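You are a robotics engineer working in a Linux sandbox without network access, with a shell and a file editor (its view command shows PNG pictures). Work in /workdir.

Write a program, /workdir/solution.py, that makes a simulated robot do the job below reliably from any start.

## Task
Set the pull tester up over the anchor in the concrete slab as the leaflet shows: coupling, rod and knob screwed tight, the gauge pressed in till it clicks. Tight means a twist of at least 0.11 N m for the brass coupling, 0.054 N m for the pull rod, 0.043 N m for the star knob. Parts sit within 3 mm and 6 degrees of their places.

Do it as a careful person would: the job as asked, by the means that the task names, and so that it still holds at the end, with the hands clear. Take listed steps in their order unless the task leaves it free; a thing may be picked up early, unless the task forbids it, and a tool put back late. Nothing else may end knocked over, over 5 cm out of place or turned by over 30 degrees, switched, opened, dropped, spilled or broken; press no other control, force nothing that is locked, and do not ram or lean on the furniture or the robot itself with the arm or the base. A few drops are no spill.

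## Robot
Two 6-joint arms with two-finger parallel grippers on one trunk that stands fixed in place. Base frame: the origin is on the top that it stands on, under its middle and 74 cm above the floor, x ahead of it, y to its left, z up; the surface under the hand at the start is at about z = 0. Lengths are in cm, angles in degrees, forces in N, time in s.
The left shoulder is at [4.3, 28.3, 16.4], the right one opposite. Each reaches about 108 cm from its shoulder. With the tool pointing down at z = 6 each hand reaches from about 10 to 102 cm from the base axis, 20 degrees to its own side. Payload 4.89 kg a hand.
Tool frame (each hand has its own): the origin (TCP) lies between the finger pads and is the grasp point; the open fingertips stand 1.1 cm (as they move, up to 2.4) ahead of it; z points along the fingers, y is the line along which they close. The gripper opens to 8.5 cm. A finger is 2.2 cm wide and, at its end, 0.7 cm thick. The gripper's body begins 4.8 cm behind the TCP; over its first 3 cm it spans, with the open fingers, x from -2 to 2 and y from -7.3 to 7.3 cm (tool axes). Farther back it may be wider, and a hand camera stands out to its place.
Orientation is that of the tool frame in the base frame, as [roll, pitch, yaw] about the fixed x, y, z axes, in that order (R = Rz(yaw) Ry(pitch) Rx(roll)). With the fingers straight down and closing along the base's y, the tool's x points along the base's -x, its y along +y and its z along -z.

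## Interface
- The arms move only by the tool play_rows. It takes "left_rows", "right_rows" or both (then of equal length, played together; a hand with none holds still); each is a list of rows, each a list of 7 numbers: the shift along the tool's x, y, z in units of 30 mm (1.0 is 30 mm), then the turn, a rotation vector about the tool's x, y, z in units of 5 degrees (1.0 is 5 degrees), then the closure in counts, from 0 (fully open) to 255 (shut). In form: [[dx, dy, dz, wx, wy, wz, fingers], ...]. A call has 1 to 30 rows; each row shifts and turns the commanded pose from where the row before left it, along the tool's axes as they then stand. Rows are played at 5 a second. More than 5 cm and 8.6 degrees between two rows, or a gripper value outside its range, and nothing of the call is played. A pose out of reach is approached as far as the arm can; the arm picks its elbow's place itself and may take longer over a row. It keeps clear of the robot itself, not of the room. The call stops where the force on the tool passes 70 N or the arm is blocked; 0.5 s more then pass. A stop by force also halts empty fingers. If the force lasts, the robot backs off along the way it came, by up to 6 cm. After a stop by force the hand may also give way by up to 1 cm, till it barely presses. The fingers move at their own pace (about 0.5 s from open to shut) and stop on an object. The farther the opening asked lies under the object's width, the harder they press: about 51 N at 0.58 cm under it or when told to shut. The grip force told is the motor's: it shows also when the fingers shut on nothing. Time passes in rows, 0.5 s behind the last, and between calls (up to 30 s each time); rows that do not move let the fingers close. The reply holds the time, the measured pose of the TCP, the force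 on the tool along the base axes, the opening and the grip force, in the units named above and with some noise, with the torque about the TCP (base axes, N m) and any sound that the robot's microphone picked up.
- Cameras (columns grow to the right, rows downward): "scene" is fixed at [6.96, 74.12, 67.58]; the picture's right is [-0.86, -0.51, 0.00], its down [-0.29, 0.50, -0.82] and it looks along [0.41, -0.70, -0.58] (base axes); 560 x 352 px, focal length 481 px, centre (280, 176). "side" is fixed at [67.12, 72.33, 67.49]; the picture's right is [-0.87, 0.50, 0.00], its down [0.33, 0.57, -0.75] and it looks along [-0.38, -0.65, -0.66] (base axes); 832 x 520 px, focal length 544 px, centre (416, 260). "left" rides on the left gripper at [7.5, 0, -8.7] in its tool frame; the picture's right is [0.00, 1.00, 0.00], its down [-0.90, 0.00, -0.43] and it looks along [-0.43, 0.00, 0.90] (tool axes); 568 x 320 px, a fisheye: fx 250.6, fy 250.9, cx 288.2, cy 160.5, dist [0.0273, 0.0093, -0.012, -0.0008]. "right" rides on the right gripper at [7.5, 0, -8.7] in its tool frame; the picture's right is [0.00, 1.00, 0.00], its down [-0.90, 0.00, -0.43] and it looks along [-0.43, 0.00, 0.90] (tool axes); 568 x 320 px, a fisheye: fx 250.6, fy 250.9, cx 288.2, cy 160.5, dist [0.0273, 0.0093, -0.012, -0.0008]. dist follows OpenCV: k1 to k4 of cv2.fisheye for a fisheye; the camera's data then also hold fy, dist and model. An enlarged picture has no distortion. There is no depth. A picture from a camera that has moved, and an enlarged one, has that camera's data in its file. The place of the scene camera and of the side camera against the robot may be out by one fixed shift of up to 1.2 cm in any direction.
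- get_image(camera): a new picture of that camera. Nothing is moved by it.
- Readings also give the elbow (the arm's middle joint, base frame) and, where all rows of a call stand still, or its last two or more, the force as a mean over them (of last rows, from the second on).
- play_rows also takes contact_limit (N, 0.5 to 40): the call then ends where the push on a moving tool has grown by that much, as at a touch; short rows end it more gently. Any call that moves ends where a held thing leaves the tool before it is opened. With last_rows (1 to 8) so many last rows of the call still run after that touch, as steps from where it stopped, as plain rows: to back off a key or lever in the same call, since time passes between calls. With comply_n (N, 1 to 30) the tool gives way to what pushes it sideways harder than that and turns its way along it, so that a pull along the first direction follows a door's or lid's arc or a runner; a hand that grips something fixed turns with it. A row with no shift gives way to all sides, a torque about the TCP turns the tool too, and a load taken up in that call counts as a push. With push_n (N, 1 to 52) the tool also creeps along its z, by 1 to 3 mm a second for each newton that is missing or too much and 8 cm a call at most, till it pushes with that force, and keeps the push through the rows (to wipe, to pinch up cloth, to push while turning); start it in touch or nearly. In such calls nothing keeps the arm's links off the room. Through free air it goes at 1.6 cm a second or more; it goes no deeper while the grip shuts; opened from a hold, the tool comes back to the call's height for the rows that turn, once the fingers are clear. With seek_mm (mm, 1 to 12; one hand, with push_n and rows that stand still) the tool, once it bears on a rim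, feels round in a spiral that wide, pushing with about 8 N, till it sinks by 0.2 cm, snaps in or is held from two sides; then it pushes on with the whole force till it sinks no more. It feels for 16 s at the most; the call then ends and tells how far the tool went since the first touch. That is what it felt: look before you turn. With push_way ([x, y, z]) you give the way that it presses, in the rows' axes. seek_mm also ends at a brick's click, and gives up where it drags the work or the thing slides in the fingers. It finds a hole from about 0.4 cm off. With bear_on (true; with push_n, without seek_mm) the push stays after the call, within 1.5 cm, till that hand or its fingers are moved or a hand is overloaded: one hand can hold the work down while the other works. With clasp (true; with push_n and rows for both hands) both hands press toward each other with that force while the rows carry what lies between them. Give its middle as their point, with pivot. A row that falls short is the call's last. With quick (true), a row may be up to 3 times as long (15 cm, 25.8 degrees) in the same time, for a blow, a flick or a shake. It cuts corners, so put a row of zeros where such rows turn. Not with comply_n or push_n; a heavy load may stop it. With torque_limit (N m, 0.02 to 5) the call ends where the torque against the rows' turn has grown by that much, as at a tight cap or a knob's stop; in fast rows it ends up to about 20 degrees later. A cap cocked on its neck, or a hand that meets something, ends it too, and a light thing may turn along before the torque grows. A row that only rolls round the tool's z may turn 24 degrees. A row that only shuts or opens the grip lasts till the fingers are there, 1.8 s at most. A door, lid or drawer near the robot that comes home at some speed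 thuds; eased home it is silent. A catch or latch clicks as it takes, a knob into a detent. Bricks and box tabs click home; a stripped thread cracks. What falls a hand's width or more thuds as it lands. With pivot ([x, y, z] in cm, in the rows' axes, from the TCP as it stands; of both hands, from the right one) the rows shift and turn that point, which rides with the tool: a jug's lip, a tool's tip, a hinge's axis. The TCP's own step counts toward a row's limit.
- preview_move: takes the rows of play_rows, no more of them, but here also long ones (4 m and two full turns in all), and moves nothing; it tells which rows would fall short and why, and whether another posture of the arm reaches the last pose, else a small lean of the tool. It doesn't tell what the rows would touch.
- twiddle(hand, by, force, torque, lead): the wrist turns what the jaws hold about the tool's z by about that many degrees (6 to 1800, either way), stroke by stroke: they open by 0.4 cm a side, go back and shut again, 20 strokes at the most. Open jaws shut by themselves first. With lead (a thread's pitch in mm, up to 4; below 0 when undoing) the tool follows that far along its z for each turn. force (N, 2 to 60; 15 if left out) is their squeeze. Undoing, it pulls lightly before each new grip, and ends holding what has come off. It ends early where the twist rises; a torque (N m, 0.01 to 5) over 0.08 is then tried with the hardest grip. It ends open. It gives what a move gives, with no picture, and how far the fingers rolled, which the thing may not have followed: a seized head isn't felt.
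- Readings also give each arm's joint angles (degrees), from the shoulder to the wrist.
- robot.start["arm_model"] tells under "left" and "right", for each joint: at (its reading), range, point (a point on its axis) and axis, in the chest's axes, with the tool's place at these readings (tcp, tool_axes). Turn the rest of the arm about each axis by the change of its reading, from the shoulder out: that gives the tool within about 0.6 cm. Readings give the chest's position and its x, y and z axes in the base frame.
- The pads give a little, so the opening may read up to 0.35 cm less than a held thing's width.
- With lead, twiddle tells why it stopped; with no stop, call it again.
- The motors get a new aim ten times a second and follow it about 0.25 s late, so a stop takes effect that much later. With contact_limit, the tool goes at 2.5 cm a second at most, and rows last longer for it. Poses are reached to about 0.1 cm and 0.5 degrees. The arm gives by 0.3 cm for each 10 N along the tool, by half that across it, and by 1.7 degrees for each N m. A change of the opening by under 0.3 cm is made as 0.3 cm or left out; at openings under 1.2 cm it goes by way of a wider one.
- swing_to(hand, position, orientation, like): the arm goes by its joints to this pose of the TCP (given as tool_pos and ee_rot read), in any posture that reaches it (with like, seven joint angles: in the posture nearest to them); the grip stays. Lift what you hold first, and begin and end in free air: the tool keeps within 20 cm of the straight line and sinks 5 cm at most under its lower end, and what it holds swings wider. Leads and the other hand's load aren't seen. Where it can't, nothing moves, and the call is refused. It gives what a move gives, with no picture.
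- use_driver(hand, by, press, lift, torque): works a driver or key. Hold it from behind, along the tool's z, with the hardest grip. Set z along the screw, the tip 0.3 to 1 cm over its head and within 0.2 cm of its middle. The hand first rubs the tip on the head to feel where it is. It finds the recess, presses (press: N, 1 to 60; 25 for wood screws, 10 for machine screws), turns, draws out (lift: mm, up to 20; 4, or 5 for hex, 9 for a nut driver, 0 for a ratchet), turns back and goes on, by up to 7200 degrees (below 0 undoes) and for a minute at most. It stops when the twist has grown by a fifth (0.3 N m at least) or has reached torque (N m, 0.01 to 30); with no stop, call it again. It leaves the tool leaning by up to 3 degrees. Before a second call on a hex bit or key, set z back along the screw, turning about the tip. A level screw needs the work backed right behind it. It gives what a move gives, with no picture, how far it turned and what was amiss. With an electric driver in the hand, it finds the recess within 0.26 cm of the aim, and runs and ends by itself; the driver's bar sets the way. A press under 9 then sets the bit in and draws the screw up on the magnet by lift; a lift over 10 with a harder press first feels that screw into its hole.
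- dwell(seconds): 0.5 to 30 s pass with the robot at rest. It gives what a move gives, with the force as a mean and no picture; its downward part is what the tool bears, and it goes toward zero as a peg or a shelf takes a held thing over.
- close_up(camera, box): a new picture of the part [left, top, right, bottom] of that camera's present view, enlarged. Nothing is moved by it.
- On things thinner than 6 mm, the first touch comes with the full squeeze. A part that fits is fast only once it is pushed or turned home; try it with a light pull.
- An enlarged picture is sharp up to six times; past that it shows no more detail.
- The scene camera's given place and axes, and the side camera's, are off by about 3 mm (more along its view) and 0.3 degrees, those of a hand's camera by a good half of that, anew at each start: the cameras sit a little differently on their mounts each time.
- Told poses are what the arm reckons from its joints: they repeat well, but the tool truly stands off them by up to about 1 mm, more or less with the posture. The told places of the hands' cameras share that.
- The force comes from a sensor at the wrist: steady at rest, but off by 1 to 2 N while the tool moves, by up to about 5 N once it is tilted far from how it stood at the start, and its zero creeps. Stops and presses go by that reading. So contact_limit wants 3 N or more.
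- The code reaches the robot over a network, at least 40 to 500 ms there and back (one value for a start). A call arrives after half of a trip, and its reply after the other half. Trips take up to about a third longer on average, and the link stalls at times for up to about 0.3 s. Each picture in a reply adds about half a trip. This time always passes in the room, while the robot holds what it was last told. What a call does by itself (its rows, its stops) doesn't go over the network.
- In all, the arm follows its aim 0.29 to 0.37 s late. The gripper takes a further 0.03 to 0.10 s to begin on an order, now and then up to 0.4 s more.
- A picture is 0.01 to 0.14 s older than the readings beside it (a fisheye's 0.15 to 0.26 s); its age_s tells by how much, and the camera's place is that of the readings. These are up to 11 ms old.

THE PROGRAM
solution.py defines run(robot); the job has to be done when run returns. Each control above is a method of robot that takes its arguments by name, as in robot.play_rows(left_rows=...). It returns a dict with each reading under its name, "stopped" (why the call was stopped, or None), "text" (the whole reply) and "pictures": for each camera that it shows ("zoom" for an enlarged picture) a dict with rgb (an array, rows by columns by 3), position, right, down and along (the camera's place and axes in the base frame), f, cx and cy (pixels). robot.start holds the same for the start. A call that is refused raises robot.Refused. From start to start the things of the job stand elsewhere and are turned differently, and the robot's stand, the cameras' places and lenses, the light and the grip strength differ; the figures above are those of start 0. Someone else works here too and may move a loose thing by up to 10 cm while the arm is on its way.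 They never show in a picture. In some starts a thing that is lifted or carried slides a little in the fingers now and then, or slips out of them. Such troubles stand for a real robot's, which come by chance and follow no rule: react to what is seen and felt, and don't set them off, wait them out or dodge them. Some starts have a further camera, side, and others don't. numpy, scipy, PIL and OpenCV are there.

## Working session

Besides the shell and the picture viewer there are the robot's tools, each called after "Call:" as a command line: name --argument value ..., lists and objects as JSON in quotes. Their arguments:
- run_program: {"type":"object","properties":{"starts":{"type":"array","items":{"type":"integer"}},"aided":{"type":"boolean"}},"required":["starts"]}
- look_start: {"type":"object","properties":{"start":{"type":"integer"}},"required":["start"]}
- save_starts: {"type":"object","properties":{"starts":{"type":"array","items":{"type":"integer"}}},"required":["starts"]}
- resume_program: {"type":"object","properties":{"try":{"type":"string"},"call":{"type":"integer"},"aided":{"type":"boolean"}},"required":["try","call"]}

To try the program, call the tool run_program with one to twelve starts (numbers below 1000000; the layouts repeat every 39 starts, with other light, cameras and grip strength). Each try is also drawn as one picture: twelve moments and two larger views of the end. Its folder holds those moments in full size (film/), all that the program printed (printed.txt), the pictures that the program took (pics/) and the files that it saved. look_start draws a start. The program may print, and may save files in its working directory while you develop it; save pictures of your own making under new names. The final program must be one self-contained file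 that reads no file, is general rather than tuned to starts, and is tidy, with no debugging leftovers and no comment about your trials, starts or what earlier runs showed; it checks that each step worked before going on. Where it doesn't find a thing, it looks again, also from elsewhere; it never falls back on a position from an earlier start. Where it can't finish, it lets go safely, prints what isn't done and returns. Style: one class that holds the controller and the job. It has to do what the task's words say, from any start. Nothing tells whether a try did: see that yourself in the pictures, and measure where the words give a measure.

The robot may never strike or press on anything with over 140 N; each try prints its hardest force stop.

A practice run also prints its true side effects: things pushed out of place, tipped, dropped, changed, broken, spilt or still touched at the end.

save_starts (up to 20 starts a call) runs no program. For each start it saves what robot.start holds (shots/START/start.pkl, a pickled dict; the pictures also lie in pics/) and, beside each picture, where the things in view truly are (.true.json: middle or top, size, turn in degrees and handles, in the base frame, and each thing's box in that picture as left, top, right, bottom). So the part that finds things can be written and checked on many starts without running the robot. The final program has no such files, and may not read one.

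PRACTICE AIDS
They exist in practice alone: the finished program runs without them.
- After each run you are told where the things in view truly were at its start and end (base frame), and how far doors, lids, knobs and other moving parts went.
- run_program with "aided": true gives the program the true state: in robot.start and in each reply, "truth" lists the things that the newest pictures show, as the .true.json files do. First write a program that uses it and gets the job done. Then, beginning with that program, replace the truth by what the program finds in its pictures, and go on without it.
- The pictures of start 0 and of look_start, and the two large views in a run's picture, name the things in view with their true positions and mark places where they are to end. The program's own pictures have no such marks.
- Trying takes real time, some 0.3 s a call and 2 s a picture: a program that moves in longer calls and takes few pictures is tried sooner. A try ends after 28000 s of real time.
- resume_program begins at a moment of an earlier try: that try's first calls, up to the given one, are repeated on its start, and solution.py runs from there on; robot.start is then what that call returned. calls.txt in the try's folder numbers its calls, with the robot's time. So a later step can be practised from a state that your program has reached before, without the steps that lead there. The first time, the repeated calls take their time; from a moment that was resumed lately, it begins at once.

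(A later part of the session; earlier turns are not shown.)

```bash
cd /workdir; cat dev/core.py dev/base.py; cat mont.py; head -30 v/truths.txt
```

```text
import glob,pickle,sys,time
sys.path.insert(0,'/workdir')
for _f in sorted(glob.glob('/workdir/src/[a-y]_*.py')): exec(compile(open(_f).read(),_f,'exec'))
from mont import mont
np.set_printoptions(precision=3,suppress=True,linewidth=160)
M=build_models()
def load(run): return pickle.load(open(glob.glob(f'/workdir/runs/{run}*/pics.pkl')[0],'rb'))
def told(p): return frame(np.array([p['right'],p['down'],p['along']]).T,p['position'])
def V(p): return make_view(p,told(p),NOTHING)
def draw(view,items,world=NOTHING,crop=None,size=600,gain=1.0):
    """items: (shape,pose)"""
    lo,hi=np.zeros(2),view.size.astype(float)
    if crop is not None:
        c,d=project(view,np.asarray(crop[0],float)); r=crop[1]*view.f/d; lo,hi=c-r,c+r
    s=size/(hi-lo).max()
    A=np.array([[s,0,-lo[0]*s],[0,s,-lo[1]*s]])
    im=cv2.warpAffine(np.ascontiguousarray(view.rgb[:,:,::-1]),A,(size,size),flags=cv2.INTER_CUBIC)
    if gain!=1: im=(255*(im/255.)**gain).astype(np.uint8)
    for sh,T in items:
        o=outline(sh,T,view,obstacles(view,world,carry(T,sh.middle),sh.radius),max(0.5,3/s))
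        for u in (o.pixel-lo)*s: cv2.circle(im,(int(round(u[0]*16)),int(round(u[1]*16))),12,(0,255,0),-1,cv2.LINE_AA,4)
    return im
FLAT=np.eye(6)[:,[0,1,5]]
def rings(shape,pairs,centres=((0,0),),reach=0.12,first=1.0,top=16):
    """per-ring residuals: dr,dz"""
    G={}
    for T,v in pairs:
        pix=v.f/length(carry(T,shape.middle)-v.pose[:3,3])
        o=outline(shape,T,v,NOTHING,1.5)
        if not len(o.at): continue
        gap,st=match(v,o,max(2,reach*pix)); J=pull(v,o,T[:3,3])[:,:3]@T[:3,:3]/pix
        L=carry(inverse(T),o.at); C=np.array(centres,float)
        for l,j,g,s in zip(L,J,gap/pix,st):
            ci=int(np.argmin(length(C-l[:2])-np.where(np.arange(len(C))==0,first,0)))
            d=l[:2]-C[ci]; r=np.hypot(*d)
            G.setdefault((min(ci,1),round(float(r)+0.002,2),round(float(l[2]),2)),[]).append((j[:2]@d/max(r,1e-6),j[2],g,s))
    for k in sorted(sorted(G,key=lambda k:-len(G[k]))[:top]):
        a=np.array(G[k])
        if len(a)<25: continue
        x=np.zeros(2)
        for it in range(8):
            w=a[:,3]/(1+((a[:,2]-a[:,:2]@x)/0.03)**2)
            x=np.linalg.solve((a[:,:2].T*w)@a[:,:2]+0.3*np.eye(2),(a[:,:2].T*w)@a[:,2])
        print(k,len(a),'-> r %.3f z %.3f'%(k[1]+x[0],k[2]+x[1]),'strength %.2f inl %.2f'%(a[:,3].mean(),np.mean((np.abs(a[:,2]-a[:,:2]@x)<0.03)&(a[:,3]>0))))
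import math, pickle
import cv2
import numpy as np
from scipy.spatial.transform import Rotation

UP = np.array([0.0, 0.0, 1.0])
def unit(v):
    v = np.asarray(v, float)
    return v / np.maximum(np.linalg.norm(v, axis=-1, keepdims=True), 1e-12)
def turn(axis, degrees):
    return Rotation.from_rotvec(unit(axis) * math.radians(degrees)).as_matrix()
def pose(R=None, p=(0, 0, 0)):
    T = np.eye(4)
    if R is not None: T[:3, :3] = R
    T[:3, 3] = p
    return T
def inv(T):
    return pose(T[:3, :3].T, -T[:3, :3].T @ T[:3, 3])
def carry(T, P):
    return np.asarray(P) @ T[:3, :3].T + T[:3, 3]
CAM = pose(np.array([[0,1,0],[-0.903,0,-0.4297],[-0.4297,0,0.903]]).T, (7.5,0,-8.7))
def cam_at(target, dist, azim, slant):
    """camera looks at target, heading azim, slant from the vertical"""
    h = np.array([math.cos(math.radians(azim)), math.sin(math.radians(azim)), 0])
    s = math.radians(slant)
    along = h*math.sin(s) - UP*math.cos(s)
    down = h*math.cos(s) + UP*math.sin(s)
    return pose(np.array([np.cross(down, along), down, along]).T, np.asarray(target) - dist*along)

class Dev:
    def __init__(s, robot):
        s.robot=robot; s.r=robot.start; s.grip={'left':0,'right':0}; s.pics=[]
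    def tool(s,h):
        return pose(Rotation.from_euler('xyz', s.r[h+'_ee_rot'], degrees=True).as_matrix(), s.r[h+'_tool_pos'])
    def line(s,h,T,still=2,step=4.5,**kw):
        A=s.tool(h); rv=Rotation.from_matrix(A[:3,:3].T@T[:3,:3]).as_rotvec(); d=T[:3,3]-A[:3,3]
        n=max(1,int(math.ceil(max(np.linalg.norm(d)/step, np.degrees(np.linalg.norm(rv))/8))))
        rows=[]
        for k in range(n):
            R=A[:3,:3]@Rotation.from_rotvec(rv*k/n).as_matrix()
            rows.append([float(x) for x in list(R.T@d/n/3)+list(np.degrees(rv)/n/5)]+[s.grip[h]])
        rows+= [[0]*6+[s.grip[h]]]*still
        for k in range(0,len(rows),30):
            s.r=s.robot.play_rows(**{h+'_rows':rows[k:k+30]},**kw)
            if s.r['stopped']: print('stopped',s.r['stopped']); break
        return s.r
    def zoom(s,h,half=None,box=None,tag=''):
        if box is None: box=[288-half,160-half,288+half,160+half]
        p=s.robot.close_up(camera=h,box=[int(b) for b in box])['pictures']['zoom']
        p['tool']=s.tool(h); p['hand']=h; p['tag']=tag; s.pics.append(p); return p
    def save(s): pickle.dump(s.pics,open('pics.pkl','wb'))

MIRROR = {'right': np.eye(4), 'left': np.diag([1.0, -1.0, 1.0, 1.0])}
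ROOT = np.array([6.0, -42.0, 16.4])
UPPER, FORE, ASIDE, WRIST, REACH = 42.5, 39.2, 13.4, 10.0, 24.2
LIMITS = np.array([[-166, -91, 8, -62, 15, -171], [166, 108, 160, 269, 165, 171]], float)
def forward(hand, q):
    a = np.radians(np.atleast_2d(q)).T[:, :, None]
    out = np.cos(a[0]) * [1, 0, 0] + np.sin(a[0]) * [0, 1, 0]
    side = np.cross(UP, out)
    ray = lambda t: np.sin(t) * out + np.cos(t) * UP
    elbow = ROOT + UPPER * ray(a[1])
    first = elbow + FORE * ray(a[1] + a[2])
    phi = a[1] + a[2] - a[3] + np.pi / 2
    link = ray(phi)
    z = ray(phi + np.pi / 2) * np.sin(a[4]) + side * np.cos(a[4])
    x = -link * np.cos(a[5]) - np.cross(z, link) * np.sin(a[5])
    T = np.tile(np.eye(4), (len(z), 1, 1))
    T[:, :3] = np.stack([x, np.cross(z, x), z, first + ASIDE * side + WRIST * link + REACH * z], -1)
    return MIRROR[hand] @ T @ MIRROR[hand]
def solve(hand, T):
    T = MIRROR[hand] @ np.reshape(T, (-1, 4, 4)) @ MIRROR[hand]
    x, z = T[:, :3, 0], T[:, :3, 2]
    w = T[:, :3, 3] - REACH * z - ROOT
    dot = lambda a, b: np.sum(a * b, -1)
    with np.errstate(invalid='ignore'):
        q1 = np.arctan2(w[:, 1], w[:, 0]) - np.arcsin(ASIDE / np.hypot(w[:, 0], w[:, 1]))
        out = np.stack([np.cos(q1), np.sin(q1), 0 * q1], -1)
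        q5 = np.arccos(dot(z, np.cross(UP, out)))
        phi = np.arctan2(dot(z, out), z[:, 2]) - np.pi / 2
        phi = (phi + np.pi / 2) % (2 * np.pi) - np.pi / 2
        link = np.sin(phi)[:, None] * out + np.cos(phi)[:, None] * UP
        r, h = dot(w, out) - WRIST * np.sin(phi), w[:, 2] - WRIST * np.cos(phi)
        q3 = np.arccos((r * r + h * h - UPPER ** 2 - FORE ** 2) / (2 * UPPER * FORE))
        q2 = np.arctan2(r, h) - np.arctan2(FORE * np.sin(q3), UPPER + FORE * np.cos(q3))
        q6 = np.arctan2(-dot(x, np.cross(z, link)), -dot(x, link))
    q = np.degrees(np.stack([q1, q2, q3, q2 + q3 + np.pi / 2 - phi, q5, q6], -1))
    q[:, 0] = (q[:, 0] + 180) % 360 - 180
    q[~np.all((q >= LIMITS[0]) & (q <= LIMITS[1]), 1)] = np.nan
    return q
def joints(d,h): return np.delete(d.r[h+'_joint angles'],2)
def jmove(d,h,T,still=3):
    q1=solve(h,T)[0] if np.shape(T)==(4,4) else np.array(T,float)
    if np.isnan(q1).any(): print('no ik'); return False
    q0=joints(d,h); n=4
    while True:
        P=forward(h,np.linspace(q0,q1,n+1)); P[0]=d.tool(h)
        D=np.linalg.inv(P[:-1])@P[1:]
        rows=np.hstack([D[:,:3,3]/3,np.degrees(Rotation.from_matrix(D[:,:3,:3]).as_rotvec())/5])
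        if np.linalg.norm(rows[:,:3],axis=1).max()<1.6 and np.linalg.norm(rows[:,3:],axis=1).max()<1.65: break
        n+=1
    rows=[[float(x) for x in r]+[d.grip[h]] for r in rows]+[[0]*6+[d.grip[h]]]*still
    for k in range(0,len(rows),30): d.r=d.robot.play_rows(**{h+'_rows':rows[k:k+30]})
    e=np.linalg.norm(d.tool(h)[:3,3]-P[-1][:3,3])
    if e>0.3 or d.r['stopped']: print('short',h,e,d.r['stopped'])
    return True
def setgrip(d,h,c):
    d.grip[h]=c; d.r=d.robot.play_rows(**{h+'_rows':[[0]*6+[c]]*3}); return d.r[h+'_width']
DOWN=np.diag([-1.,1,-1])
def down(p,yaw=0): return pose(turn(UP,yaw)@DOWN,p)
import sys, cv2, numpy as np
def mont(files,out,cols=2,w=None,h=None,label=False):
    ims=[cv2.imread(f) if isinstance(f,str) else f for f in files]
    w=w or max(i.shape[1] for i in ims); h=h or max(i.shape[0] for i in ims)
    o=[]
    for k,i in enumerate(ims):
        s=min(w/i.shape[1],h/i.shape[0])
        i=cv2.resize(i,None,fx=s,fy=s,interpolation=cv2.INTER_AREA if s<1 else cv2.INTER_CUBIC)[:h,:w]
        c=np.zeros((h,w,3),np.uint8); c[:i.shape[0],:i.shape[1]]=i
        if label and isinstance(files[k],str): cv2.putText(c,files[k].split('/')[-1][:-4],(3,14),0,0.45,(0,255,255),1)
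        o.append(c)
    while len(o)%cols:o.append(np.zeros_like(o[0]))
    cv2.imwrite(out,np.vstack([np.hstack(o[k:k+cols]) for k in range(0,len(o),cols)]))
if __name__=='__main__':
    a=sys.argv[1:]
    out=a.pop(0); cols=int(a.pop(0)); w=int(a.pop(0)); h=int(a.pop(0))
    mont(a,out,cols,w or None,h or None,True)
0 ['scene', 'right', 'left', 'side'] [60.72, 21.89, 34.38] [63.54, -26.8, 27.95] [ 6.96 74.12 67.58] 481.0 [67.12 72.33 67.49] [0.0, -0.0, 16.42] [6.0, 42.0, 0.0] 250.6 (320, 568, 3)
1 ['scene', 'right', 'left', 'side'] [56.54, 20.2, 31.07] [51.33, -22.64, 27.56] [31.24 83.45 75.32] 437.7 [-15.1  139.35 119.53] [-0.0, -0.01, 16.4] [6.0, 42.0, 0.0] 250.6 (320, 568, 3)
2 ['scene', 'right', 'left', 'side'] [55.45, 8.22, 33.87] [63.14, -44.38, 35.19] [29.29 82.57 69.4 ] 409.9 [-28.9  135.1  107.19] [0.01, 0.01, 16.41] [6.0, 42.0, 0.0] 250.6 (320, 568, 3)
3 ['scene', 'right', 'left', 'side'] [54.39, 13.72, 29.8] [46.32, -31.63, 32.43] [29.85 74.26 84.27] 360.9 [  6.34  10.2  111.05] [-0.0, -0.01, 16.39] [6.0, 42.0, 0.0] 250.6 (320, 568, 3)
4 ['scene', 'right', 'left', 'side'] [46.75, -8.03, 35.17] [31.83, -46.21, 37.54] [59.83 63.4  69.07] 361.4 [ 0.36 68.04 69.09] [-0.0, -0.01, 16.41] [6.0, 42.0, 0.0] 250.6 (320, 568, 3)
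5 ['scene', 'right', 'left', 'side'] [55.7, 6.69, 36.05] [40.5, -38.82, 35.16] [38.56 73.41 87.34] 395.8 [12.71 98.72 39.78] [0.01, 0.0, 16.4] [6.0, 42.0, 0.0] 250.6 (320, 568, 3)
6 ['scene', 'right', 'left', 'side'] [54.56, 13.21, 34.62] [47.95, -29.14, 30.33] [41.92 71.56 73.36] 443.0 [ -4.39  -2.02 106.27] [0.01, 0.0, 16.39] [6.0, 42.0, 0.0] 250.6 (320, 568, 3)
7 ['scene', 'right', 'left', 'side'] [53.42, 17.21, 37.64] [55.34, -32.09, 35.42] [40.63 70.85 82.52] 428.8 [ -2.88 119.09  63.31] [-0.0, 0.02, 16.39] [6.0, 42.0, 0.0] 250.6 (320, 568, 3)
8 ['scene', 'right', 'left', 'side'] [46.33, 10.38, 36.21] [53.35, -37.25, 31.26] [46.6  66.5  78.34] 423.6 [ -9.84   6.7  104.79] [0.0, 0.01, 16.42] [6.0, 42.0, 0.0] 250.6 (320, 568, 3)
9 ['scene', 'right', 'left', 'side'] [47.36, 3.08, 29.26] [51.76, -46.52, 37.64] [64.99 98.13 88.68] 483.6 [  4.57   1.1  110.52] [0.01, 0.01, 16.41] [6.0, 42.0, 0.0] 250.6 (320, 568, 3)
10 ['scene', 'right', 'left', 'side'] [55.23, 9.72, 29.94] [46.08, -39.28, 35.97] [47.62 65.67 73.45] 455.3 [ -5.97  -6.94 105.12] [-0.02, -0.0, 16.41] [6.0, 42.0, 0.0] 250.6 (320, 568, 3)
11 ['scene', 'right', 'left', 'side'] [51.79, 21.55, 36.66] [51.82, -21.65, 36.96] [ 19.13 108.98  88.54] 483.6 [-35.9  126.45 110.52] [-0.02, -0.0, 16.4] [6.0, 42.0, 0.0] 250.6 (320, 568, 3)
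12 ['scene', 'right', 'left', 'side'] [55.6, 7.21, 37.5] [59.44, -45.02, 32.14] [20.67 76.17 71.77] 396.7 [  3.89   6.8  110.04] [0.0, -0.0, 16.39] [6.0, 42.0, 0.0] 250.6 (320, 568, 3)
13 ['scene', 'right', 'left', 'side'] [55.8, 5.54, 34.41] [45.51, -32.81, 37.29] [ 26.3  103.34  89.09] 483.6 [ -2.03  -3.71 104.24] [-0.0, 0.0, 16.38] [6.0, 42.0, 0.0] 250.6 (320, 568, 3)
14 ['scene', 'right', 'left', 'side'] [57.75, 16.01, 28.05] [50.73, -23.95, 33.23] [  0.21   2.81 108.04] 483.6 [ -3.95 113.88 143.87] [0.0, 0.01, 16.4] [6.0, 42.0, 0.0] 250.6 (320, 568, 3)
15 ['scene', 'right', 'left', 'side'] [56.0, 2.76, 33.4] [61.92, -48.41, 33.93] [53.17 74.45 67.31] 388.6 [  5.66  16.73 109.78] [0.01, 0.01, 16.42] [6.0, 42.0, 0.0] 250.6 (320, 568, 3)
16 ['scene', 'right', 'left', 'side'] [64.98, 25.99, 28.41] [61.35, -33.17, 30.21] [  5.93   6.8  109.45] 438.1 [ 19.51 122.11 144.91] [-0.0, 0.0, 16.42] [6.0, 42.0, 0.0] 250.6 (320, 568, 3)
17 ['scene', 'right', 'left', 'side'] [54.56, 13.1, 32.72] [62.67, -47.91, 28.42] [ 8.78 83.95 69.57] 474.8 [ 50.5  142.45 119.81] [0.0, 0.0, 16.39] [6.0, 42.0, 0.0] 250.6 (320, 568, 3)
18 ['scene', 'right', 'left', 'side'] [38.55, -4.9, 31.84] [15.04, -65.91, 31.13] [57.62 64.02 72.23] 362.2 [-81.86  84.57 111.41] [0.0, -0.01, 16.42] [6.0, 42.0, 0.0] 250.6 (320, 568, 3)
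19 ['scene', 'right', 'left', 'side'] [53.02, 18.57, 38.31] [52.55, -34.71, 30.58] [ 4.56 79.52 71.31] 483.6 [65.76 75.61 71.2 ] [-0.01, -0.0, 16.42] [6.0, 42.0, 0.0] 250.6 (320, 568, 3)
--- 0
   brass coupling [26.6, -38.5, 1.7] [3.2, 3.2, 3.4] 124.0 0 [0.0, 3.4]
   force gauge [49.3, -2.9, 2.0] [4.9, 4.9, 4.0] -27.0 0 [0.0, 4.0]
   gauge holder [32.5, -26.0, 1.4] [21.2, 20.4, 2.8] -90.0 0 [0.0, 2.8]
   hardened washer [33.3, -32.6, 2.5] [3.0, 3.0, 0.3] -90.0 0 [2.3, 2.6]
   leg and bridge holder [30.9, 27.3, 1.5] [15.6, 19.6, 3.0] -78.0 0 [0.0, 3.0]
   load cell [22.9, -14.1, 1.9] [10.1, 5.0, 2.8] -118.0 6 [-0.1, 3.8]
   pull rod [40.3, -18.4, 7.1] [2.0, 2.0, 10.6] -90.0 0 [1.8, 12.5]
   pull tester leaflet [61.4, 27.5, 13.3] [42.0, 19.3, 26.5] -92.0 0 [0.0, 26.5]
   star knob [38.4, -39.5, 1.6] [5.6, 5.0, 3.1] -1.0 0 [0.0, 3.1]
```

View /workdir/start0/pics/000_side.png

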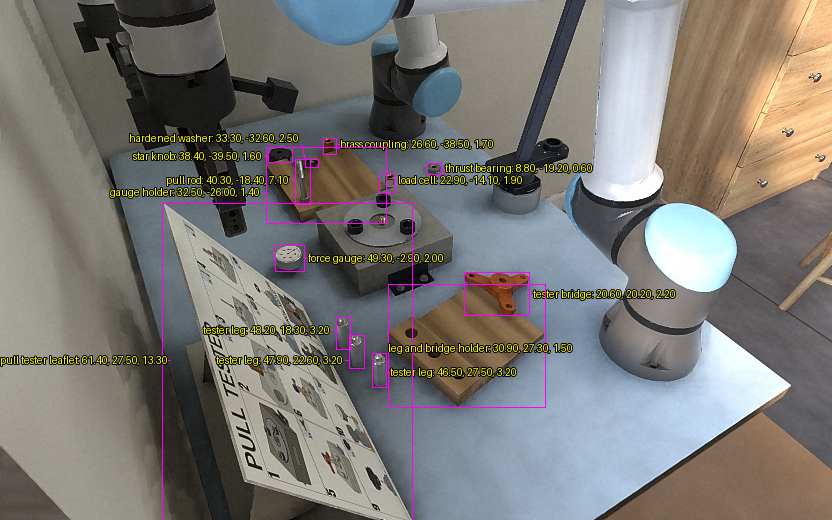

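```bash
cd /workdir; ls -t v | head -60; ls runs; sed -n 31,400p v/truths.txt | grep -v leaflet | cut -c1-110 | head -260
```

```text
a.png
b.png
truths.txt
sheet16.png
sheet12.png
sheet8.png
sheet4.png
sheet0.png
002_start0
003_start13
004_start0
005_start0
006_start1
006_start13
006_start3
   tester bridge [20.6, 20.2, 2.2] [11.7, 10.4, 2.2] -144.0 9 [-0.1, 4.5]
   tester leg [46.5, 27.5, 3.2] [1.8, 1.8, 6.4] -60.0 0 [0.0, 6.4]
   tester leg [47.9, 22.6, 3.2] [1.8, 1.8, 6.4] 68.0 0 [0.0, 6.4]
   tester leg [48.2, 18.3, 3.2] [1.8, 1.8, 6.4] 48.0 0 [0.0, 6.4]
   thrust bearing [8.8, -19.2, 0.6] [3.2, 3.2, 1.1] -56.0 0 [0.0, 1.1]
--- 1
   brass coupling [45.1, 2.7, 1.7] [3.2, 3.2, 3.4] -156.0 0 [0.0, 3.4]
   force gauge [48.9, -6.2, 2.0] [4.9, 4.9, 4.0] 149.0 0 [0.0, 4.0]
   gauge holder [32.5, -21.0, 1.4] [21.2, 20.4, 2.8] -90.0 0 [0.0, 2.8]
   hardened washer [33.3, -27.6, 2.5] [3.0, 3.0, 0.3] -90.0 0 [2.3, 2.6]
   leg and bridge holder [26.5, 33.2, 1.5] [15.6, 19.6, 3.0] -98.0 0 [0.0, 3.0]
   load cell [25.5, -7.8, 1.4] [10.1, 5.0, 2.8] -23.0 0 [0.0, 2.8]
   pull rod [40.3, -13.4, 7.1] [2.0, 2.0, 10.6] -90.0 0 [1.8, 12.5]
   star knob [22.9, -25.7, 3.0] [5.6, 5.0, 3.1] -79.0 0 [1.4, 4.5]
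   tester bridge [27.0, 44.2, 2.0] [11.7, 10.4, 2.2] -157.0 10 [0.0, 4.0]
   tester leg [13.0, 7.0, 3.2] [1.8, 1.8, 6.4] -115.0 0 [0.0, 6.4]
   tester leg [32.2, 20.9, 0.9] [1.8, 1.8, 6.4] -179.0 90 [-0.4, 2.1]
   tester leg [43.7, 41.1, 3.2] [1.8, 1.8, 6.4] -167.0 0 [0.0, 6.4]
   thrust bearing [20.1, -34.8, 0.6] [3.2, 3.2, 1.1] -70.0 0 [0.0, 1.1]
--- 2
   brass coupling [21.5, -26.8, 1.4] [3.2, 3.2, 3.4] -85.0 96 [-0.7, 3.5]
   force gauge [44.4, -11.1, 2.0] [4.9, 4.9, 4.0] 161.0 0 [0.0, 4.0]
   hardened washer [36.1, -32.6, 2.5] [3.0, 3.0, 0.3] -90.0 0 [2.3, 2.6]
   leg and bridge holder [35.9, 25.0, 1.5] [15.6, 19.6, 3.0] -93.0 0 [0.0, 3.0]
   load cell [35.7, -40.5, 2.0] [10.1, 5.0, 2.8] 87.0 7 [0.0, 3.9]
   pull rod [43.1, -18.4, 7.1] [2.0, 2.0, 10.6] -90.0 0 [1.8, 12.5]
   star knob [24.3, -42.4, 1.6] [5.6, 5.0, 3.1] 75.0 0 [0.0, 3.1]
   tester bridge [26.3, 23.9, 2.5] [11.7, 10.4, 2.2] -173.0 0 [1.4, 3.6]
   tester leg [22.8, 14.8, 3.2] [1.8, 1.8, 6.4] 64.0 0 [0.0, 6.4]
   tester leg [33.0, 37.6, 3.2] [1.8, 1.8, 6.4] 13.0 0 [0.0, 6.4]
   tester leg [46.9, 4.0, 3.2] [1.8, 1.8, 6.4] -146.0 0 [0.0, 6.4]
   thrust bearing [12.4, -1.9, 0.6] [3.2, 3.2, 1.1] -171.0 0 [0.0, 1.1]
--- 3
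   brass coupling [50.1, 2.7, 1.7] [3.2, 3.2, 3.4] -91.0 0 [0.0, 3.4]
   force gauge [17.5, -27.1, 2.0] [4.9, 4.9, 4.0] 31.0 0 [0.0, 4.0]
   gauge holder [32.5, -16.0, 1.4] [21.2, 20.4, 2.8] -90.0 0 [0.0, 2.8]
   hardened washer [33.3, -22.6, 2.5] [3.0, 3.0, 0.3] -90.0 0 [2.3, 2.6]
   leg and bridge holder [25.6, 34.8, 1.5] [15.6, 19.6, 3.0] -92.0 0 [0.0, 3.0]
   load cell [22.2, -6.8, 2.0] [10.1, 5.0, 2.8] 12.0 7 [-0.1, 4.1]
   pull rod [40.3, -8.4, 7.1] [2.0, 2.0, 10.6] -90.0 0 [1.8, 12.5]
   star knob [47.5, -25.5, 1.6] [5.6, 5.0, 3.1] 64.0 0 [0.0, 3.1]
   tester bridge [25.0, 38.9, 2.5] [11.7, 10.4, 2.2] -116.0 0 [1.4, 3.6]
   tester leg [19.3, 19.2, 3.2] [1.8, 1.8, 6.4] 59.0 0 [0.0, 6.4]
   tester leg [46.1, 25.7, 3.2] [1.8, 1.8, 6.4] -128.0 0 [0.0, 6.4]
   tester leg [46.5, 13.1, 3.2] [1.8, 1.8, 6.4] -9.0 0 [0.0, 6.4]
   thrust bearing [49.9, -4.5, 0.6] [3.2, 3.2, 1.1] 153.0 0 [0.0, 1.1]
--- 4
   brass coupling [39.5, -42.7, 1.7] [3.2, 3.2, 3.4] -61.0 0 [0.0, 3.4]
   force gauge [31.8, -43.3, 1.6] [4.9, 4.9, 4.0] 109.0 46 [-2.2, 5.4]
   gauge holder [27.5, -31.0, 1.4] [21.2, 20.4, 2.8] -90.0 0 [0.0, 2.8]
   hardened washer [28.3, -37.6, 2.5] [3.0, 3.0, 0.3] -90.0 0 [2.3, 2.6]
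   load cell [41.5, -25.0, 1.4] [10.1, 5.0, 2.8] 90.0 0 [0.0, 2.8]
   pull rod [35.3, -23.4, 7.1] [2.0, 2.0, 10.6] -90.0 0 [1.8, 12.5]
   star knob [12.2, -23.0, 1.6] [5.6, 5.0, 3.1] -17.0 0 [0.0, 3.1]
   tester bridge [9.5, 18.6, 2.1] [11.7, 10.4, 2.2] 166.0 17 [-1.3, 5.4]
   tester leg [11.5, 0.0, 3.2] [1.8, 1.8, 6.4] -178.0 0 [0.0, 6.4]
   tester leg [36.5, 10.7, 3.2] [1.8, 1.8, 6.4] 97.0 0 [0.0, 6.4]
   tester leg [43.3, -10.5, 3.2] [1.8, 1.8, 6.4] 144.0 0 [0.0, 6.4]
   thrust bearing [11.1, -13.2, 0.6] [3.2, 3.2, 1.1] 92.0 0 [0.0, 1.1]
--- 5
   brass coupling [38.6, -0.4, 1.7] [3.2, 3.2, 3.4] -25.0 0 [0.0, 3.4]
   force gauge [24.3, -16.1, 3.4] [4.9, 4.9, 4.0] 29.0 0 [1.4, 5.4]
   gauge holder [24.0, -18.8, 1.4] [21.2, 20.4, 2.8] -99.0 0 [0.0, 2.8]
   hardened washer [23.7, -25.4, 2.5] [3.0, 3.0, 0.3] -99.0 0 [2.3, 2.6]
   load cell [28.5, -36.6, 1.4] [10.1, 5.0, 2.8] -7.0 0 [0.0, 2.8]
   pull rod [32.9, -12.5, 7.1] [2.0, 2.0, 10.6] -99.0 0 [1.8, 12.5]
   star knob [14.7, -12.8, 3.0] [5.6, 5.0, 3.1] -45.0 0 [1.4, 4.5]
   tester bridge [19.0, 31.9, 2.5] [11.7, 10.4, 2.2] 85.0 0 [1.4, 3.6]
   tester leg [32.7, 19.4, 1.1] [1.8, 1.8, 6.4] 139.0 95 [-0.4, 2.6]
   tester leg [41.5, 12.7, 3.2] [1.8, 1.8, 6.4] -99.0 0 [0.0, 6.4]
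   tester leg [44.8, -0.6, 3.2] [1.8, 1.8, 6.4] 43.0 0 [0.0, 6.4]
   thrust bearing [16.5, -25.6, 2.0] [3.2, 3.2, 1.1] 49.0 0 [1.4, 2.5]
--- 6
   brass coupling [34.4, -2.9, 1.7] [3.2, 3.2, 3.4] 138.0 0 [0.0, 3.4]
   force gauge [38.7, -18.1, 2.0] [4.9, 4.9, 4.0] -179.0 0 [0.0, 4.0]
   gauge holder [23.0, -26.1, 1.4] [21.2, 20.4, 2.8] -86.0 0 [0.0, 2.8]
   hardened washer [24.2, -32.6, 2.5] [3.0, 3.0, 0.3] -86.0 0 [2.3, 2.6]
   load cell [15.9, -21.7, 2.8] [10.1, 5.0, 2.8] -86.0 0 [1.4, 4.2]
   pull rod [30.3, -18.0, 7.1] [2.0, 2.0, 10.6] -86.0 0 [1.8, 12.5]
   star knob [25.6, -39.8, 1.6] [5.6, 5.0, 3.1] -75.0 0 [0.0, 3.1]
   tester bridge [5.0, 15.1, 2.0] [11.7, 10.4, 2.2] 158.0 14 [-1.0, 4.9]
   tester leg [30.2, 38.1, 3.2] [1.8, 1.8, 6.4] -4.0 0 [0.0, 6.4]
   tester leg [34.9, 19.2, 3.2] [1.8, 1.8, 6.4] 57.0 0 [0.0, 6.4]
   tester leg [44.6, -2.8, 3.2] [1.8, 1.8, 6.4] -144.0 0 [0.0, 6.4]
   thrust bearing [4.4, -18.8, 0.6] [3.2, 3.2, 1.1] -97.0 0 [0.0, 1.1]
--- 7
   brass coupling [29.1, -17.9, 1.7] [3.2, 3.2, 3.4] 67.0 0 [0.0, 3.4]
   force gauge [48.2, -25.3, 2.4] [4.9, 4.9, 4.0] 119.0 90 [-1.0, 5.8]
   gauge holder [34.9, -29.5, 1.4] [21.2, 20.4, 2.8] -63.0 0 [0.0, 2.8]
   hardened washer [38.6, -35.1, 2.5] [3.0, 3.0, 0.3] -63.0 0 [2.3, 2.6]
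   load cell [41.1, -5.6, 1.4] [10.1, 5.0, 2.8] -106.0 0 [0.0, 2.8]
   pull rod [38.5, -19.2, 7.1] [2.0, 2.0, 10.6] -63.0 0 [1.8, 12.5]
   star knob [12.8, -18.4, 1.6] [5.6, 5.0, 3.1] -112.0 0 [0.0, 3.1]
   tester bridge [9.9, 21.3, 2.4] [11.7, 10.4, 2.2] -106.0 11 [-0.1, 5.0]
   tester leg [37.4, 27.6, 3.2] [1.8, 1.8, 6.4] 73.0 0 [0.0, 6.4]
   tester leg [43.3, 36.3, 3.2] [1.8, 1.8, 6.4] -164.0 0 [0.0, 6.4]
   tester leg [44.3, 7.2, 3.2] [1.8, 1.8, 6.4] -7.0 0 [0.0, 6.4]
   thrust bearing [30.2, -38.3, 2.0] [3.2, 3.2, 1.1] 83.0 0 [1.4, 2.5]
--- 8
   brass coupling [19.9, -41.2, 1.7] [3.2, 3.2, 3.4] 135.0 0 [0.0, 3.4]
   force gauge [34.3, -1.3, 2.0] [4.9, 4.9, 4.0] 129.0 0 [0.0, 4.0]
   hardened washer [21.1, -30.5, 2.5] [3.0, 3.0, 0.3] -90.0 0 [2.3, 2.6]
   leg and bridge holder [23.4, 27.0, 1.5] [15.6, 19.6, 3.0] -95.0 0 [0.0, 3.0]
   load cell [6.5, -11.6, 1.4] [10.1, 5.0, 2.8] -125.0 0 [0.0, 2.8]
   pull rod [28.1, -16.3, 7.1] [2.0, 2.0, 10.6] -90.0 0 [1.8, 12.5]
   star knob [39.1, -31.8, 1.6] [5.6, 5.0, 3.1] 100.0 0 [0.0, 3.1]
   tester bridge [19.7, 27.4, 2.5] [11.7, 10.4, 2.2] 85.0 0 [1.4, 3.6]
   tester leg [8.1, 21.1, 3.2] [1.8, 1.8, 6.4] 169.0 0 [0.0, 6.4]
   tester leg [35.8, 6.8, 3.2] [1.8, 1.8, 6.4] -51.0 0 [0.0, 6.4]
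   tester leg [36.8, 30.0, 3.2] [1.8, 1.8, 6.4] 122.0 0 [0.0, 6.4]
   thrust bearing [0.0, -28.2, 0.6] [3.2, 3.2, 1.1] 97.0 0 [0.0, 1.1]
--- 9
   brass coupling [49.8, -19.3, 1.7] [3.2, 3.2, 3.4] 115.0 0 [0.0, 3.4]
   force gauge [46.6, -36.2, 2.0] [4.9, 4.9, 4.0] 17.0 0 [0.0, 4.0]
   gauge holder [30.1, -33.5, 1.4] [21.2, 20.4, 2.8] -84.0 0 [0.0, 2.8]
   hardened washer [31.6, -40.0, 2.5] [3.0, 3.0, 0.3] -84.0 0 [2.3, 2.6]
   leg and bridge holder [21.0, 15.0, 1.5] [15.6, 19.6, 3.0] -56.0 0 [0.0, 3.0]
   load cell [20.4, -34.2, 2.8] [10.1, 5.0, 2.8] -162.0 0 [1.4, 4.2]
   pull rod [37.0, -25.1, 7.1] [2.0, 2.0, 10.6] -84.0 0 [1.8, 12.5]
   star knob [47.0, -12.7, 1.6] [5.6, 5.0, 3.1] 172.0 0 [0.0, 3.1]
   tester bridge [19.5, 14.1, 2.5] [11.7, 10.4, 2.2] 109.0 0 [1.4, 3.6]
   tester leg [37.6, 12.3, 3.2] [1.8, 1.8, 6.4] 133.0 0 [0.0, 6.4]
   tester leg [45.2, 28.3, 3.2] [1.8, 1.8, 6.4] 135.0 0 [0.0, 6.4]
   tester leg [48.7, 0.5, 3.2] [1.8, 1.8, 6.4] 96.0 0 [0.0, 6.4]
   thrust bearing [16.7, -3.1, 0.6] [3.2, 3.2, 1.1] -177.0 0 [0.0, 1.1]
--- 10
   brass coupling [26.7, -15.2, 1.4] [3.2, 3.2, 3.4] -179.0 96 [-0.7, 3.5]
   force gauge [8.4, -7.8, 2.0] [4.9, 4.9, 4.0] 12.0 0 [0.0, 4.0]
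   gauge holder [31.0, -29.2, 1.4] [21.2, 20.4, 2.8] -67.0 0 [0.0, 2.8]
   hardened washer [34.4, -34.9, 2.5] [3.0, 3.0, 0.3] -67.0 0 [2.3, 2.6]
   load cell [26.8, -43.7, 2.8] [10.1, 5.0, 2.8] -73.0 0 [1.4, 4.2]
   pull rod [35.2, -19.1, 7.1] [2.0, 2.0, 10.6] -67.0 0 [1.8, 12.5]
   star knob [7.4, -18.9, 1.6] [5.6, 5.0, 3.1] -84.0 0 [0.0, 3.1]
   tester bridge [7.2, 20.1, 1.8] [11.7, 10.4, 2.2] 49.0 14 [-1.1, 4.7]
   tester leg [24.7, 14.0, 3.2] [1.8, 1.8, 6.4] -30.0 0 [0.0, 6.4]
   tester leg [34.4, 32.8, 3.2] [1.8, 1.8, 6.4] -175.0 0 [0.0, 6.4]
   tester leg [35.8, 38.4, 3.2] [1.8, 1.8, 6.4] 106.0 0 [0.0, 6.4]
   thrust bearing [38.0, -7.5, 0.6] [3.2, 3.2, 1.1] -75.0 0 [0.0, 1.1]
--- 11
   brass coupling [27.2, -16.2, 3.1] [3.2, 3.2, 3.4] 37.0 0 [1.4, 4.8]
   force gauge [45.8, -31.3, 2.0] [4.9, 4.9, 4.0] -139.0 180 [0.0, 4.0]
   gauge holder [31.5, -14.4, 1.4] [21.2, 20.4, 2.8] -89.0 0 [0.0, 2.8]
   hardened washer [32.5, -21.0, 2.5] [3.0, 3.0, 0.3] -89.0 0 [2.3, 2.6]
   leg and bridge holder [33.3, 37.1, 1.5] [15.6, 19.6, 3.0] -104.0 0 [0.0, 3.0]
   load cell [17.6, 15.2, 1.4] [10.1, 5.0, 2.8] -58.0 0 [0.0, 2.8]
   pull rod [39.2, -6.6, 7.1] [2.0, 2.0, 10.6] -89.0 0 [1.8, 12.5]
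   star knob [48.4, -13.9, 1.6] [5.6, 5.0, 3.1] 131.0 0 [0.0, 3.1]
   tester bridge [22.1, 37.5, 2.3] [11.7, 10.4, 2.2] -9.0 13 [-0.2, 4.7]
   tester leg [46.0, 11.9, 3.2] [1.8, 1.8, 6.4] -128.0 0 [0.0, 6.4]
   tester leg [46.4, 17.6, 3.2] [1.8, 1.8, 6.4] 22.0 0 [0.0, 6.4]
   tester leg [46.8, 22.2, 3.2] [1.8, 1.8, 6.4] 97.0 0 [0.0, 6.4]
   thrust bearing [27.1, -31.3, 0.6] [3.2, 3.2, 1.1] -138.0 0 [0.0, 1.1]
--- 12
   brass coupling [45.8, -30.4, 1.7] [3.2, 3.2, 3.4] 83.0 0 [0.0, 3.4]
   force gauge [32.1, -16.9, 3.4] [4.9, 4.9, 4.0] 97.0 0 [1.4, 5.4]
   hardened washer [32.6, -30.8, 2.5] [3.0, 3.0, 0.3] -88.0 0 [2.3, 2.6]
   load cell [19.4, -37.3, 1.4] [10.1, 5.0, 2.8] -59.0 0 [0.0, 2.8]
   pull rod [39.0, -16.3, 7.1] [2.0, 2.0, 10.6] -88.0 0 [1.8, 12.5]
   star knob [34.9, -42.0, 1.6] [5.6, 5.0, 3.1] 113.0 0 [0.0, 3.1]
   tester bridge [13.6, 14.9, 1.9] [11.7, 10.4, 2.2] 103.0 9 [0.0, 3.8]
   tester leg [22.2, 37.5, 3.2] [1.8, 1.8, 6.4] -10.0 0 [0.0, 6.4]
   tester leg [42.2, 33.2, 3.2] [1.8, 1.8, 6.4] -31.0 0 [0.0, 6.4]
   tester leg [49.7, -4.4, 3.2] [1.8, 1.8, 6.4] 64.0 0 [0.0, 6.4]
   thrust bearing [14.6, -8.6, 0.6] [3.2, 3.2, 1.1] 74.0 0 [0.0, 1.1]
--- 13
   brass coupling [44.1, -14.2, 1.7] [3.2, 3.2, 3.4] 18.0 0 [0.0, 3.4]
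   force gauge [48.1, -23.6, 2.0] [4.9, 4.9, 4.0] 172.0 0 [0.0, 4.0]
   gauge holder [32.5, -26.0, 1.4] [21.2, 20.4, 2.8] -90.0 0 [0.0, 2.8]
   hardened washer [33.3, -32.6, 2.5] [3.0, 3.0, 0.3] -90.0 0 [2.3, 2.6]
   leg and bridge holder [37.1, 24.9, 1.5] [15.6, 19.6, 3.0] -91.0 0 [0.0, 3.0]
   load cell [15.5, -30.2, 1.4] [10.1, 5.0, 2.8] 137.0 0 [0.0, 2.8]
   pull rod [40.3, -18.4, 7.1] [2.0, 2.0, 10.6] -90.0 0 [1.8, 12.5]
   star knob [41.6, -39.8, 1.9] [5.6, 5.0, 3.1] -127.0 52 [-1.9, 5.8]
   tester bridge [23.5, 17.8, 1.1] [11.7, 10.4, 2.2] 19.0 0 [0.0, 2.2]
   tester leg [17.2, 2.0, 3.2] [1.8, 1.8, 6.4] 146.0 0 [0.0, 6.4]
   tester leg [34.6, 39.2, 3.2] [1.8, 1.8, 6.4] -12.0 0 [0.0, 6.4]
   tester leg [45.4, -8.5, 3.2] [1.8, 1.8, 6.4] 108.0 0 [0.0, 6.4]
   thrust bearing [23.4, -14.4, 1.4] [3.2, 3.2, 1.1] 31.0 36 [-0.4, 3.1]
--- 14
   brass coupling [39.7, -7.5, 1.5] [3.2, 3.2, 3.4] 73.0 96 [-0.9, 3.8]
   force gauge [46.7, -18.3, 2.0] [4.9, 4.9, 4.0] 73.0 0 [0.0, 4.0]
   gauge holder [32.5, -21.0, 1.4] [21.2, 20.4, 2.8] -90.0 0 [0.0, 2.8]
   hardened washer [33.3, -27.6, 2.5] [3.0, 3.0, 0.3] -90.0 0 [2.3, 2.6]
   leg and bridge holder [35.2, 29.9, 1.5] [15.6, 19.6, 3.0] -104.0 0 [0.0, 3.0]
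   load cell [16.0, -17.4, 1.4] [10.1, 5.0, 2.8] -180.0 0 [0.0, 2.8]
   pull rod [40.3, -13.4, 7.1] [2.0, 2.0, 10.6] -90.0 0 [1.8, 12.5]
   star knob [47.1, -26.2, 1.6] [5.6, 5.0, 3.1] 82.0 0 [0.0, 3.1]
   tester bridge [31.1, 34.4, 2.5] [11.7, 10.4, 2.2] -133.0 0 [1.4, 3.6]
   tester leg [18.0, 13.6, 3.2] [1.8, 1.8, 6.4] -29.0 0 [0.0, 6.4]
   tester leg [41.7, 45.4, 3.2] [1.8, 1.8, 6.4] -135.0 0 [0.0, 6.4]
   tester leg [51.8, 1.7, 3.2] [1.8, 1.8, 6.4] -12.0 0 [0.0, 6.4]
   thrust bearing [50.3, -34.7, 0.6] [3.2, 3.2, 1.1] 19.0 0 [0.0, 1.1]
--- 15
   brass coupling [33.7, -46.8, 1.7] [3.2, 3.2, 3.4] 57.0 0 [0.0, 3.4]
   force gauge [48.5, -36.6, 2.0] [4.9, 4.9, 4.0] 149.0 0 [0.0, 4.0]
   hardened washer [27.5, -38.0, 2.5] [3.0, 3.0, 0.3] -93.0 0 [2.3, 2.6]
   leg and bridge holder [30.3, 20.1, 1.5] [15.6, 19.6, 3.0] -92.0 0 [0.0, 3.0]
   load cell [15.7, -25.5, 2.0] [10.1, 5.0, 2.8] 56.0 7 [-0.1, 4.1]
   pull rod [35.2, -24.2, 7.1] [2.0, 2.0, 10.6] -93.0 0 [1.8, 12.5]
   star knob [24.8, -30.2, 3.0] [5.6, 5.0, 3.1] -64.0 0 [1.4, 4.5]
   tester bridge [28.2, 11.0, 2.2] [11.7, 10.4, 2.2] -103.0 13 [-0.4, 4.8]
   tester leg [41.5, 33.6, 3.2] [1.8, 1.8, 6.4] -114.0 0 [0.0, 6.4]
   tester leg [45.8, 12.9, 3.2] [1.8, 1.8, 6.4] -175.0 0 [0.0, 6.4]
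   tester leg [48.0, 31.9, 3.2] [1.8, 1.8, 6.4] 88.0 0 [0.0, 6.4]
   thrust bearing [31.6, -17.1, 0.9] [3.2, 3.2, 1.1] -99.0 12 [0.0, 1.8]
--- 16
   brass coupling [47.5, -0.5, 1.7] [3.2, 3.2, 3.4] 161.0 0 [0.0, 3.4]
   force gauge [53.3, -23.3, 1.6] [4.9, 4.9, 4.0] -43.0 46 [-2.2, 5.4]
   gauge holder [41.3, -18.0, 1.4] [21.2, 20.4, 2.8] -88.0 0 [0.0, 2.8]
   hardened washer [42.3, -24.6, 2.5] [3.0, 3.0, 0.3] -88.0 0 [2.3, 2.6]
   load cell [29.8, -8.7, 2.0] [10.1, 5.0, 2.8] -51.0 7 [0.0, 4.0]
   pull rod [48.8, -10.1, 7.1] [2.0, 2.0, 10.6] -88.0 0 [1.8, 12.5]
   star knob [16.4, -20.7, 1.6] [5.6, 5.0, 3.1] 13.0 0 [0.0, 3.1]
   tester bridge [27.8, 26.9, 2.7] [11.7, 10.4, 2.2] 34.0 18 [0.0, 5.5]
   tester leg [46.5, 34.7, 3.2] [1.8, 1.8, 6.4] 160.0 0 [0.0, 6.4]
   tester leg [46.6, 12.7, 3.2] [1.8, 1.8, 6.4] 103.0 0 [0.0, 6.4]
   tester leg [52.1, 12.1, 3.2] [1.8, 1.8, 6.4] 34.0 0 [0.0, 6.4]
   thrust bearing [38.1, -7.6, 2.0] [3.2, 3.2, 1.1] 52.0 0 [1.4, 2.5]
--- 17
   brass coupling [33.6, -42.4, 1.7] [3.2, 3.2, 3.4] 54.0 0 [0.0, 3.4]
   force gauge [30.0, -19.7, 3.4] [4.9, 4.9, 4.0] -157.0 0 [1.4, 5.4]
   hardened washer [30.7, -33.6, 2.5] [3.0, 3.0, 0.3] -86.0 0 [2.3, 2.6]
   leg and bridge holder [28.1, 26.1, 1.5] [15.6, 19.6, 3.0] -82.0 0 [0.0, 3.0]
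   load cell [14.5, -22.9, 1.4] [10.1, 5.0, 2.8] -119.0 0 [0.0, 2.8]
   pull rod [36.6, -18.9, 7.1] [2.0, 2.0, 10.6] -86.0 0 [1.8, 12.5]
   star knob [24.5, -40.7, 1.9] [5.6, 5.0, 3.1] 144.0 52 [-1.9, 5.8]
   tester bridge [22.0, 36.2, 2.0] [11.7, 10.4, 2.2] 11.0 10 [-0.1, 4.0]
   tester leg [24.5, 11.8, 3.2] [1.8, 1.8, 6.4] -17.0 0 [0.0, 6.4]
   tester leg [44.0, 31.7, 3.2] [1.8, 1.8, 6.4] -172.0 0 [0.0, 6.4]
   tester leg [53.9, 5.8, 3.2] [1.8, 1.8, 6.4] 111.0 0 [0.0, 6.4]
   thrust bearing [54.7, -11.3, 0.6] [3.2, 3.2, 1.1] -99.0 0 [0.0, 1.1]
--- 18
   brass coupling [24.7, -52.5, 1.7] [3.2, 3.2, 3.4] -113.0 0 [0.0, 3.4]
   force gauge [46.7, -44.9, 2.0] [4.9, 4.9, 4.0] 117.0 0 [0.0, 4.0]
   gauge holder [30.6, -36.2, 1.4] [21.2, 20.4, 2.8] -96.0 0 [0.0, 2.8]
   hardened washer [30.7, -42.8, 2.5] [3.0, 3.0, 0.3] -96.0 0 [2.3, 2.6]
   leg and bridge holder [21.2, 16.7, 1.5] [15.6, 19.6, 3.0] -64.0 0 [0.0, 3.0]
   load cell [21.5, -27.3, 3.1] [10.1, 5.0, 2.8] 36.0 25 [-0.5, 6.7]
   pull rod [39.1, -29.4, 7.1] [2.0, 2.0, 10.6] -96.0 0 [1.8, 12.5]
   star knob [33.3, -25.9, 3.0] [5.6, 5.0, 3.1] 4.0 0 [1.4, 4.5]
   tester bridge [13.9, 13.8, 2.5] [11.7, 10.4, 2.2] -85.0 0 [1.4, 3.6]
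   tester leg [35.1, 31.9, 3.2] [1.8, 1.8, 6.4] -173.0 0 [0.0, 6.4]
   tester leg [36.4, 18.0, 3.2] [1.8, 1.8, 6.4] 111.0 0 [0.0, 6.4]
   tester leg [41.1, 9.7, 3.2] [1.8, 1.8, 6.4] 12.0 0 [0.0, 6.4]
   thrust bearing [19.6, -46.3, 1.5] [3.2, 3.2, 1.1] 75.0 41 [-0.1, 3.0]
--- 19
   brass coupling [18.8, -13.2, 1.7] [3.2, 3.2, 3.4] 80.0 0 [0.0, 3.4]
   force gauge [49.8, -5.7, 2.0] [4.9, 4.9, 4.0] 112.0 0 [0.0, 4.0]
   gauge holder [33.2, -22.7, 1.4] [21.2, 20.4, 2.8] -91.0 0 [0.0, 2.8]
   hardened washer [33.9, -29.4, 2.5] [3.0, 3.0, 0.3] -91.0 0 [2.3, 2.6]
   load cell [21.6, -25.0, 2.0] [10.1, 5.0, 2.8] 0.0 7 [0.0, 4.0]
   pull rod [41.2, -15.3, 7.1] [2.0, 2.0, 10.6] -91.0 0 [1.8, 12.5]
   star knob [45.6, -28.0, 1.9] [5.6, 5.0, 3.1] 81.0 25 [-0.9, 4.7]
   tester bridge [12.8, 22.4, 1.8] [11.7, 10.4, 2.2] -171.0 13 [-1.0, 4.6]
   tester leg [39.8, 24.2, 3.2] [1.8, 1.8, 6.4] 159.0 0 [0.0, 6.4]
   tester leg [42.8, 35.1, 3.2] [1.8, 1.8, 6.4] -80.0 0 [0.0, 6.4]
   tester leg [53.9, 7.8, 3.2] [1.8, 1.8, 6.4] 42.0 0 [0.0, 6.4]
   thrust bearing [23.3, -38.7, 0.6] [3.2, 3.2, 1.1] -155.0 0 [0.0, 1.1]
```

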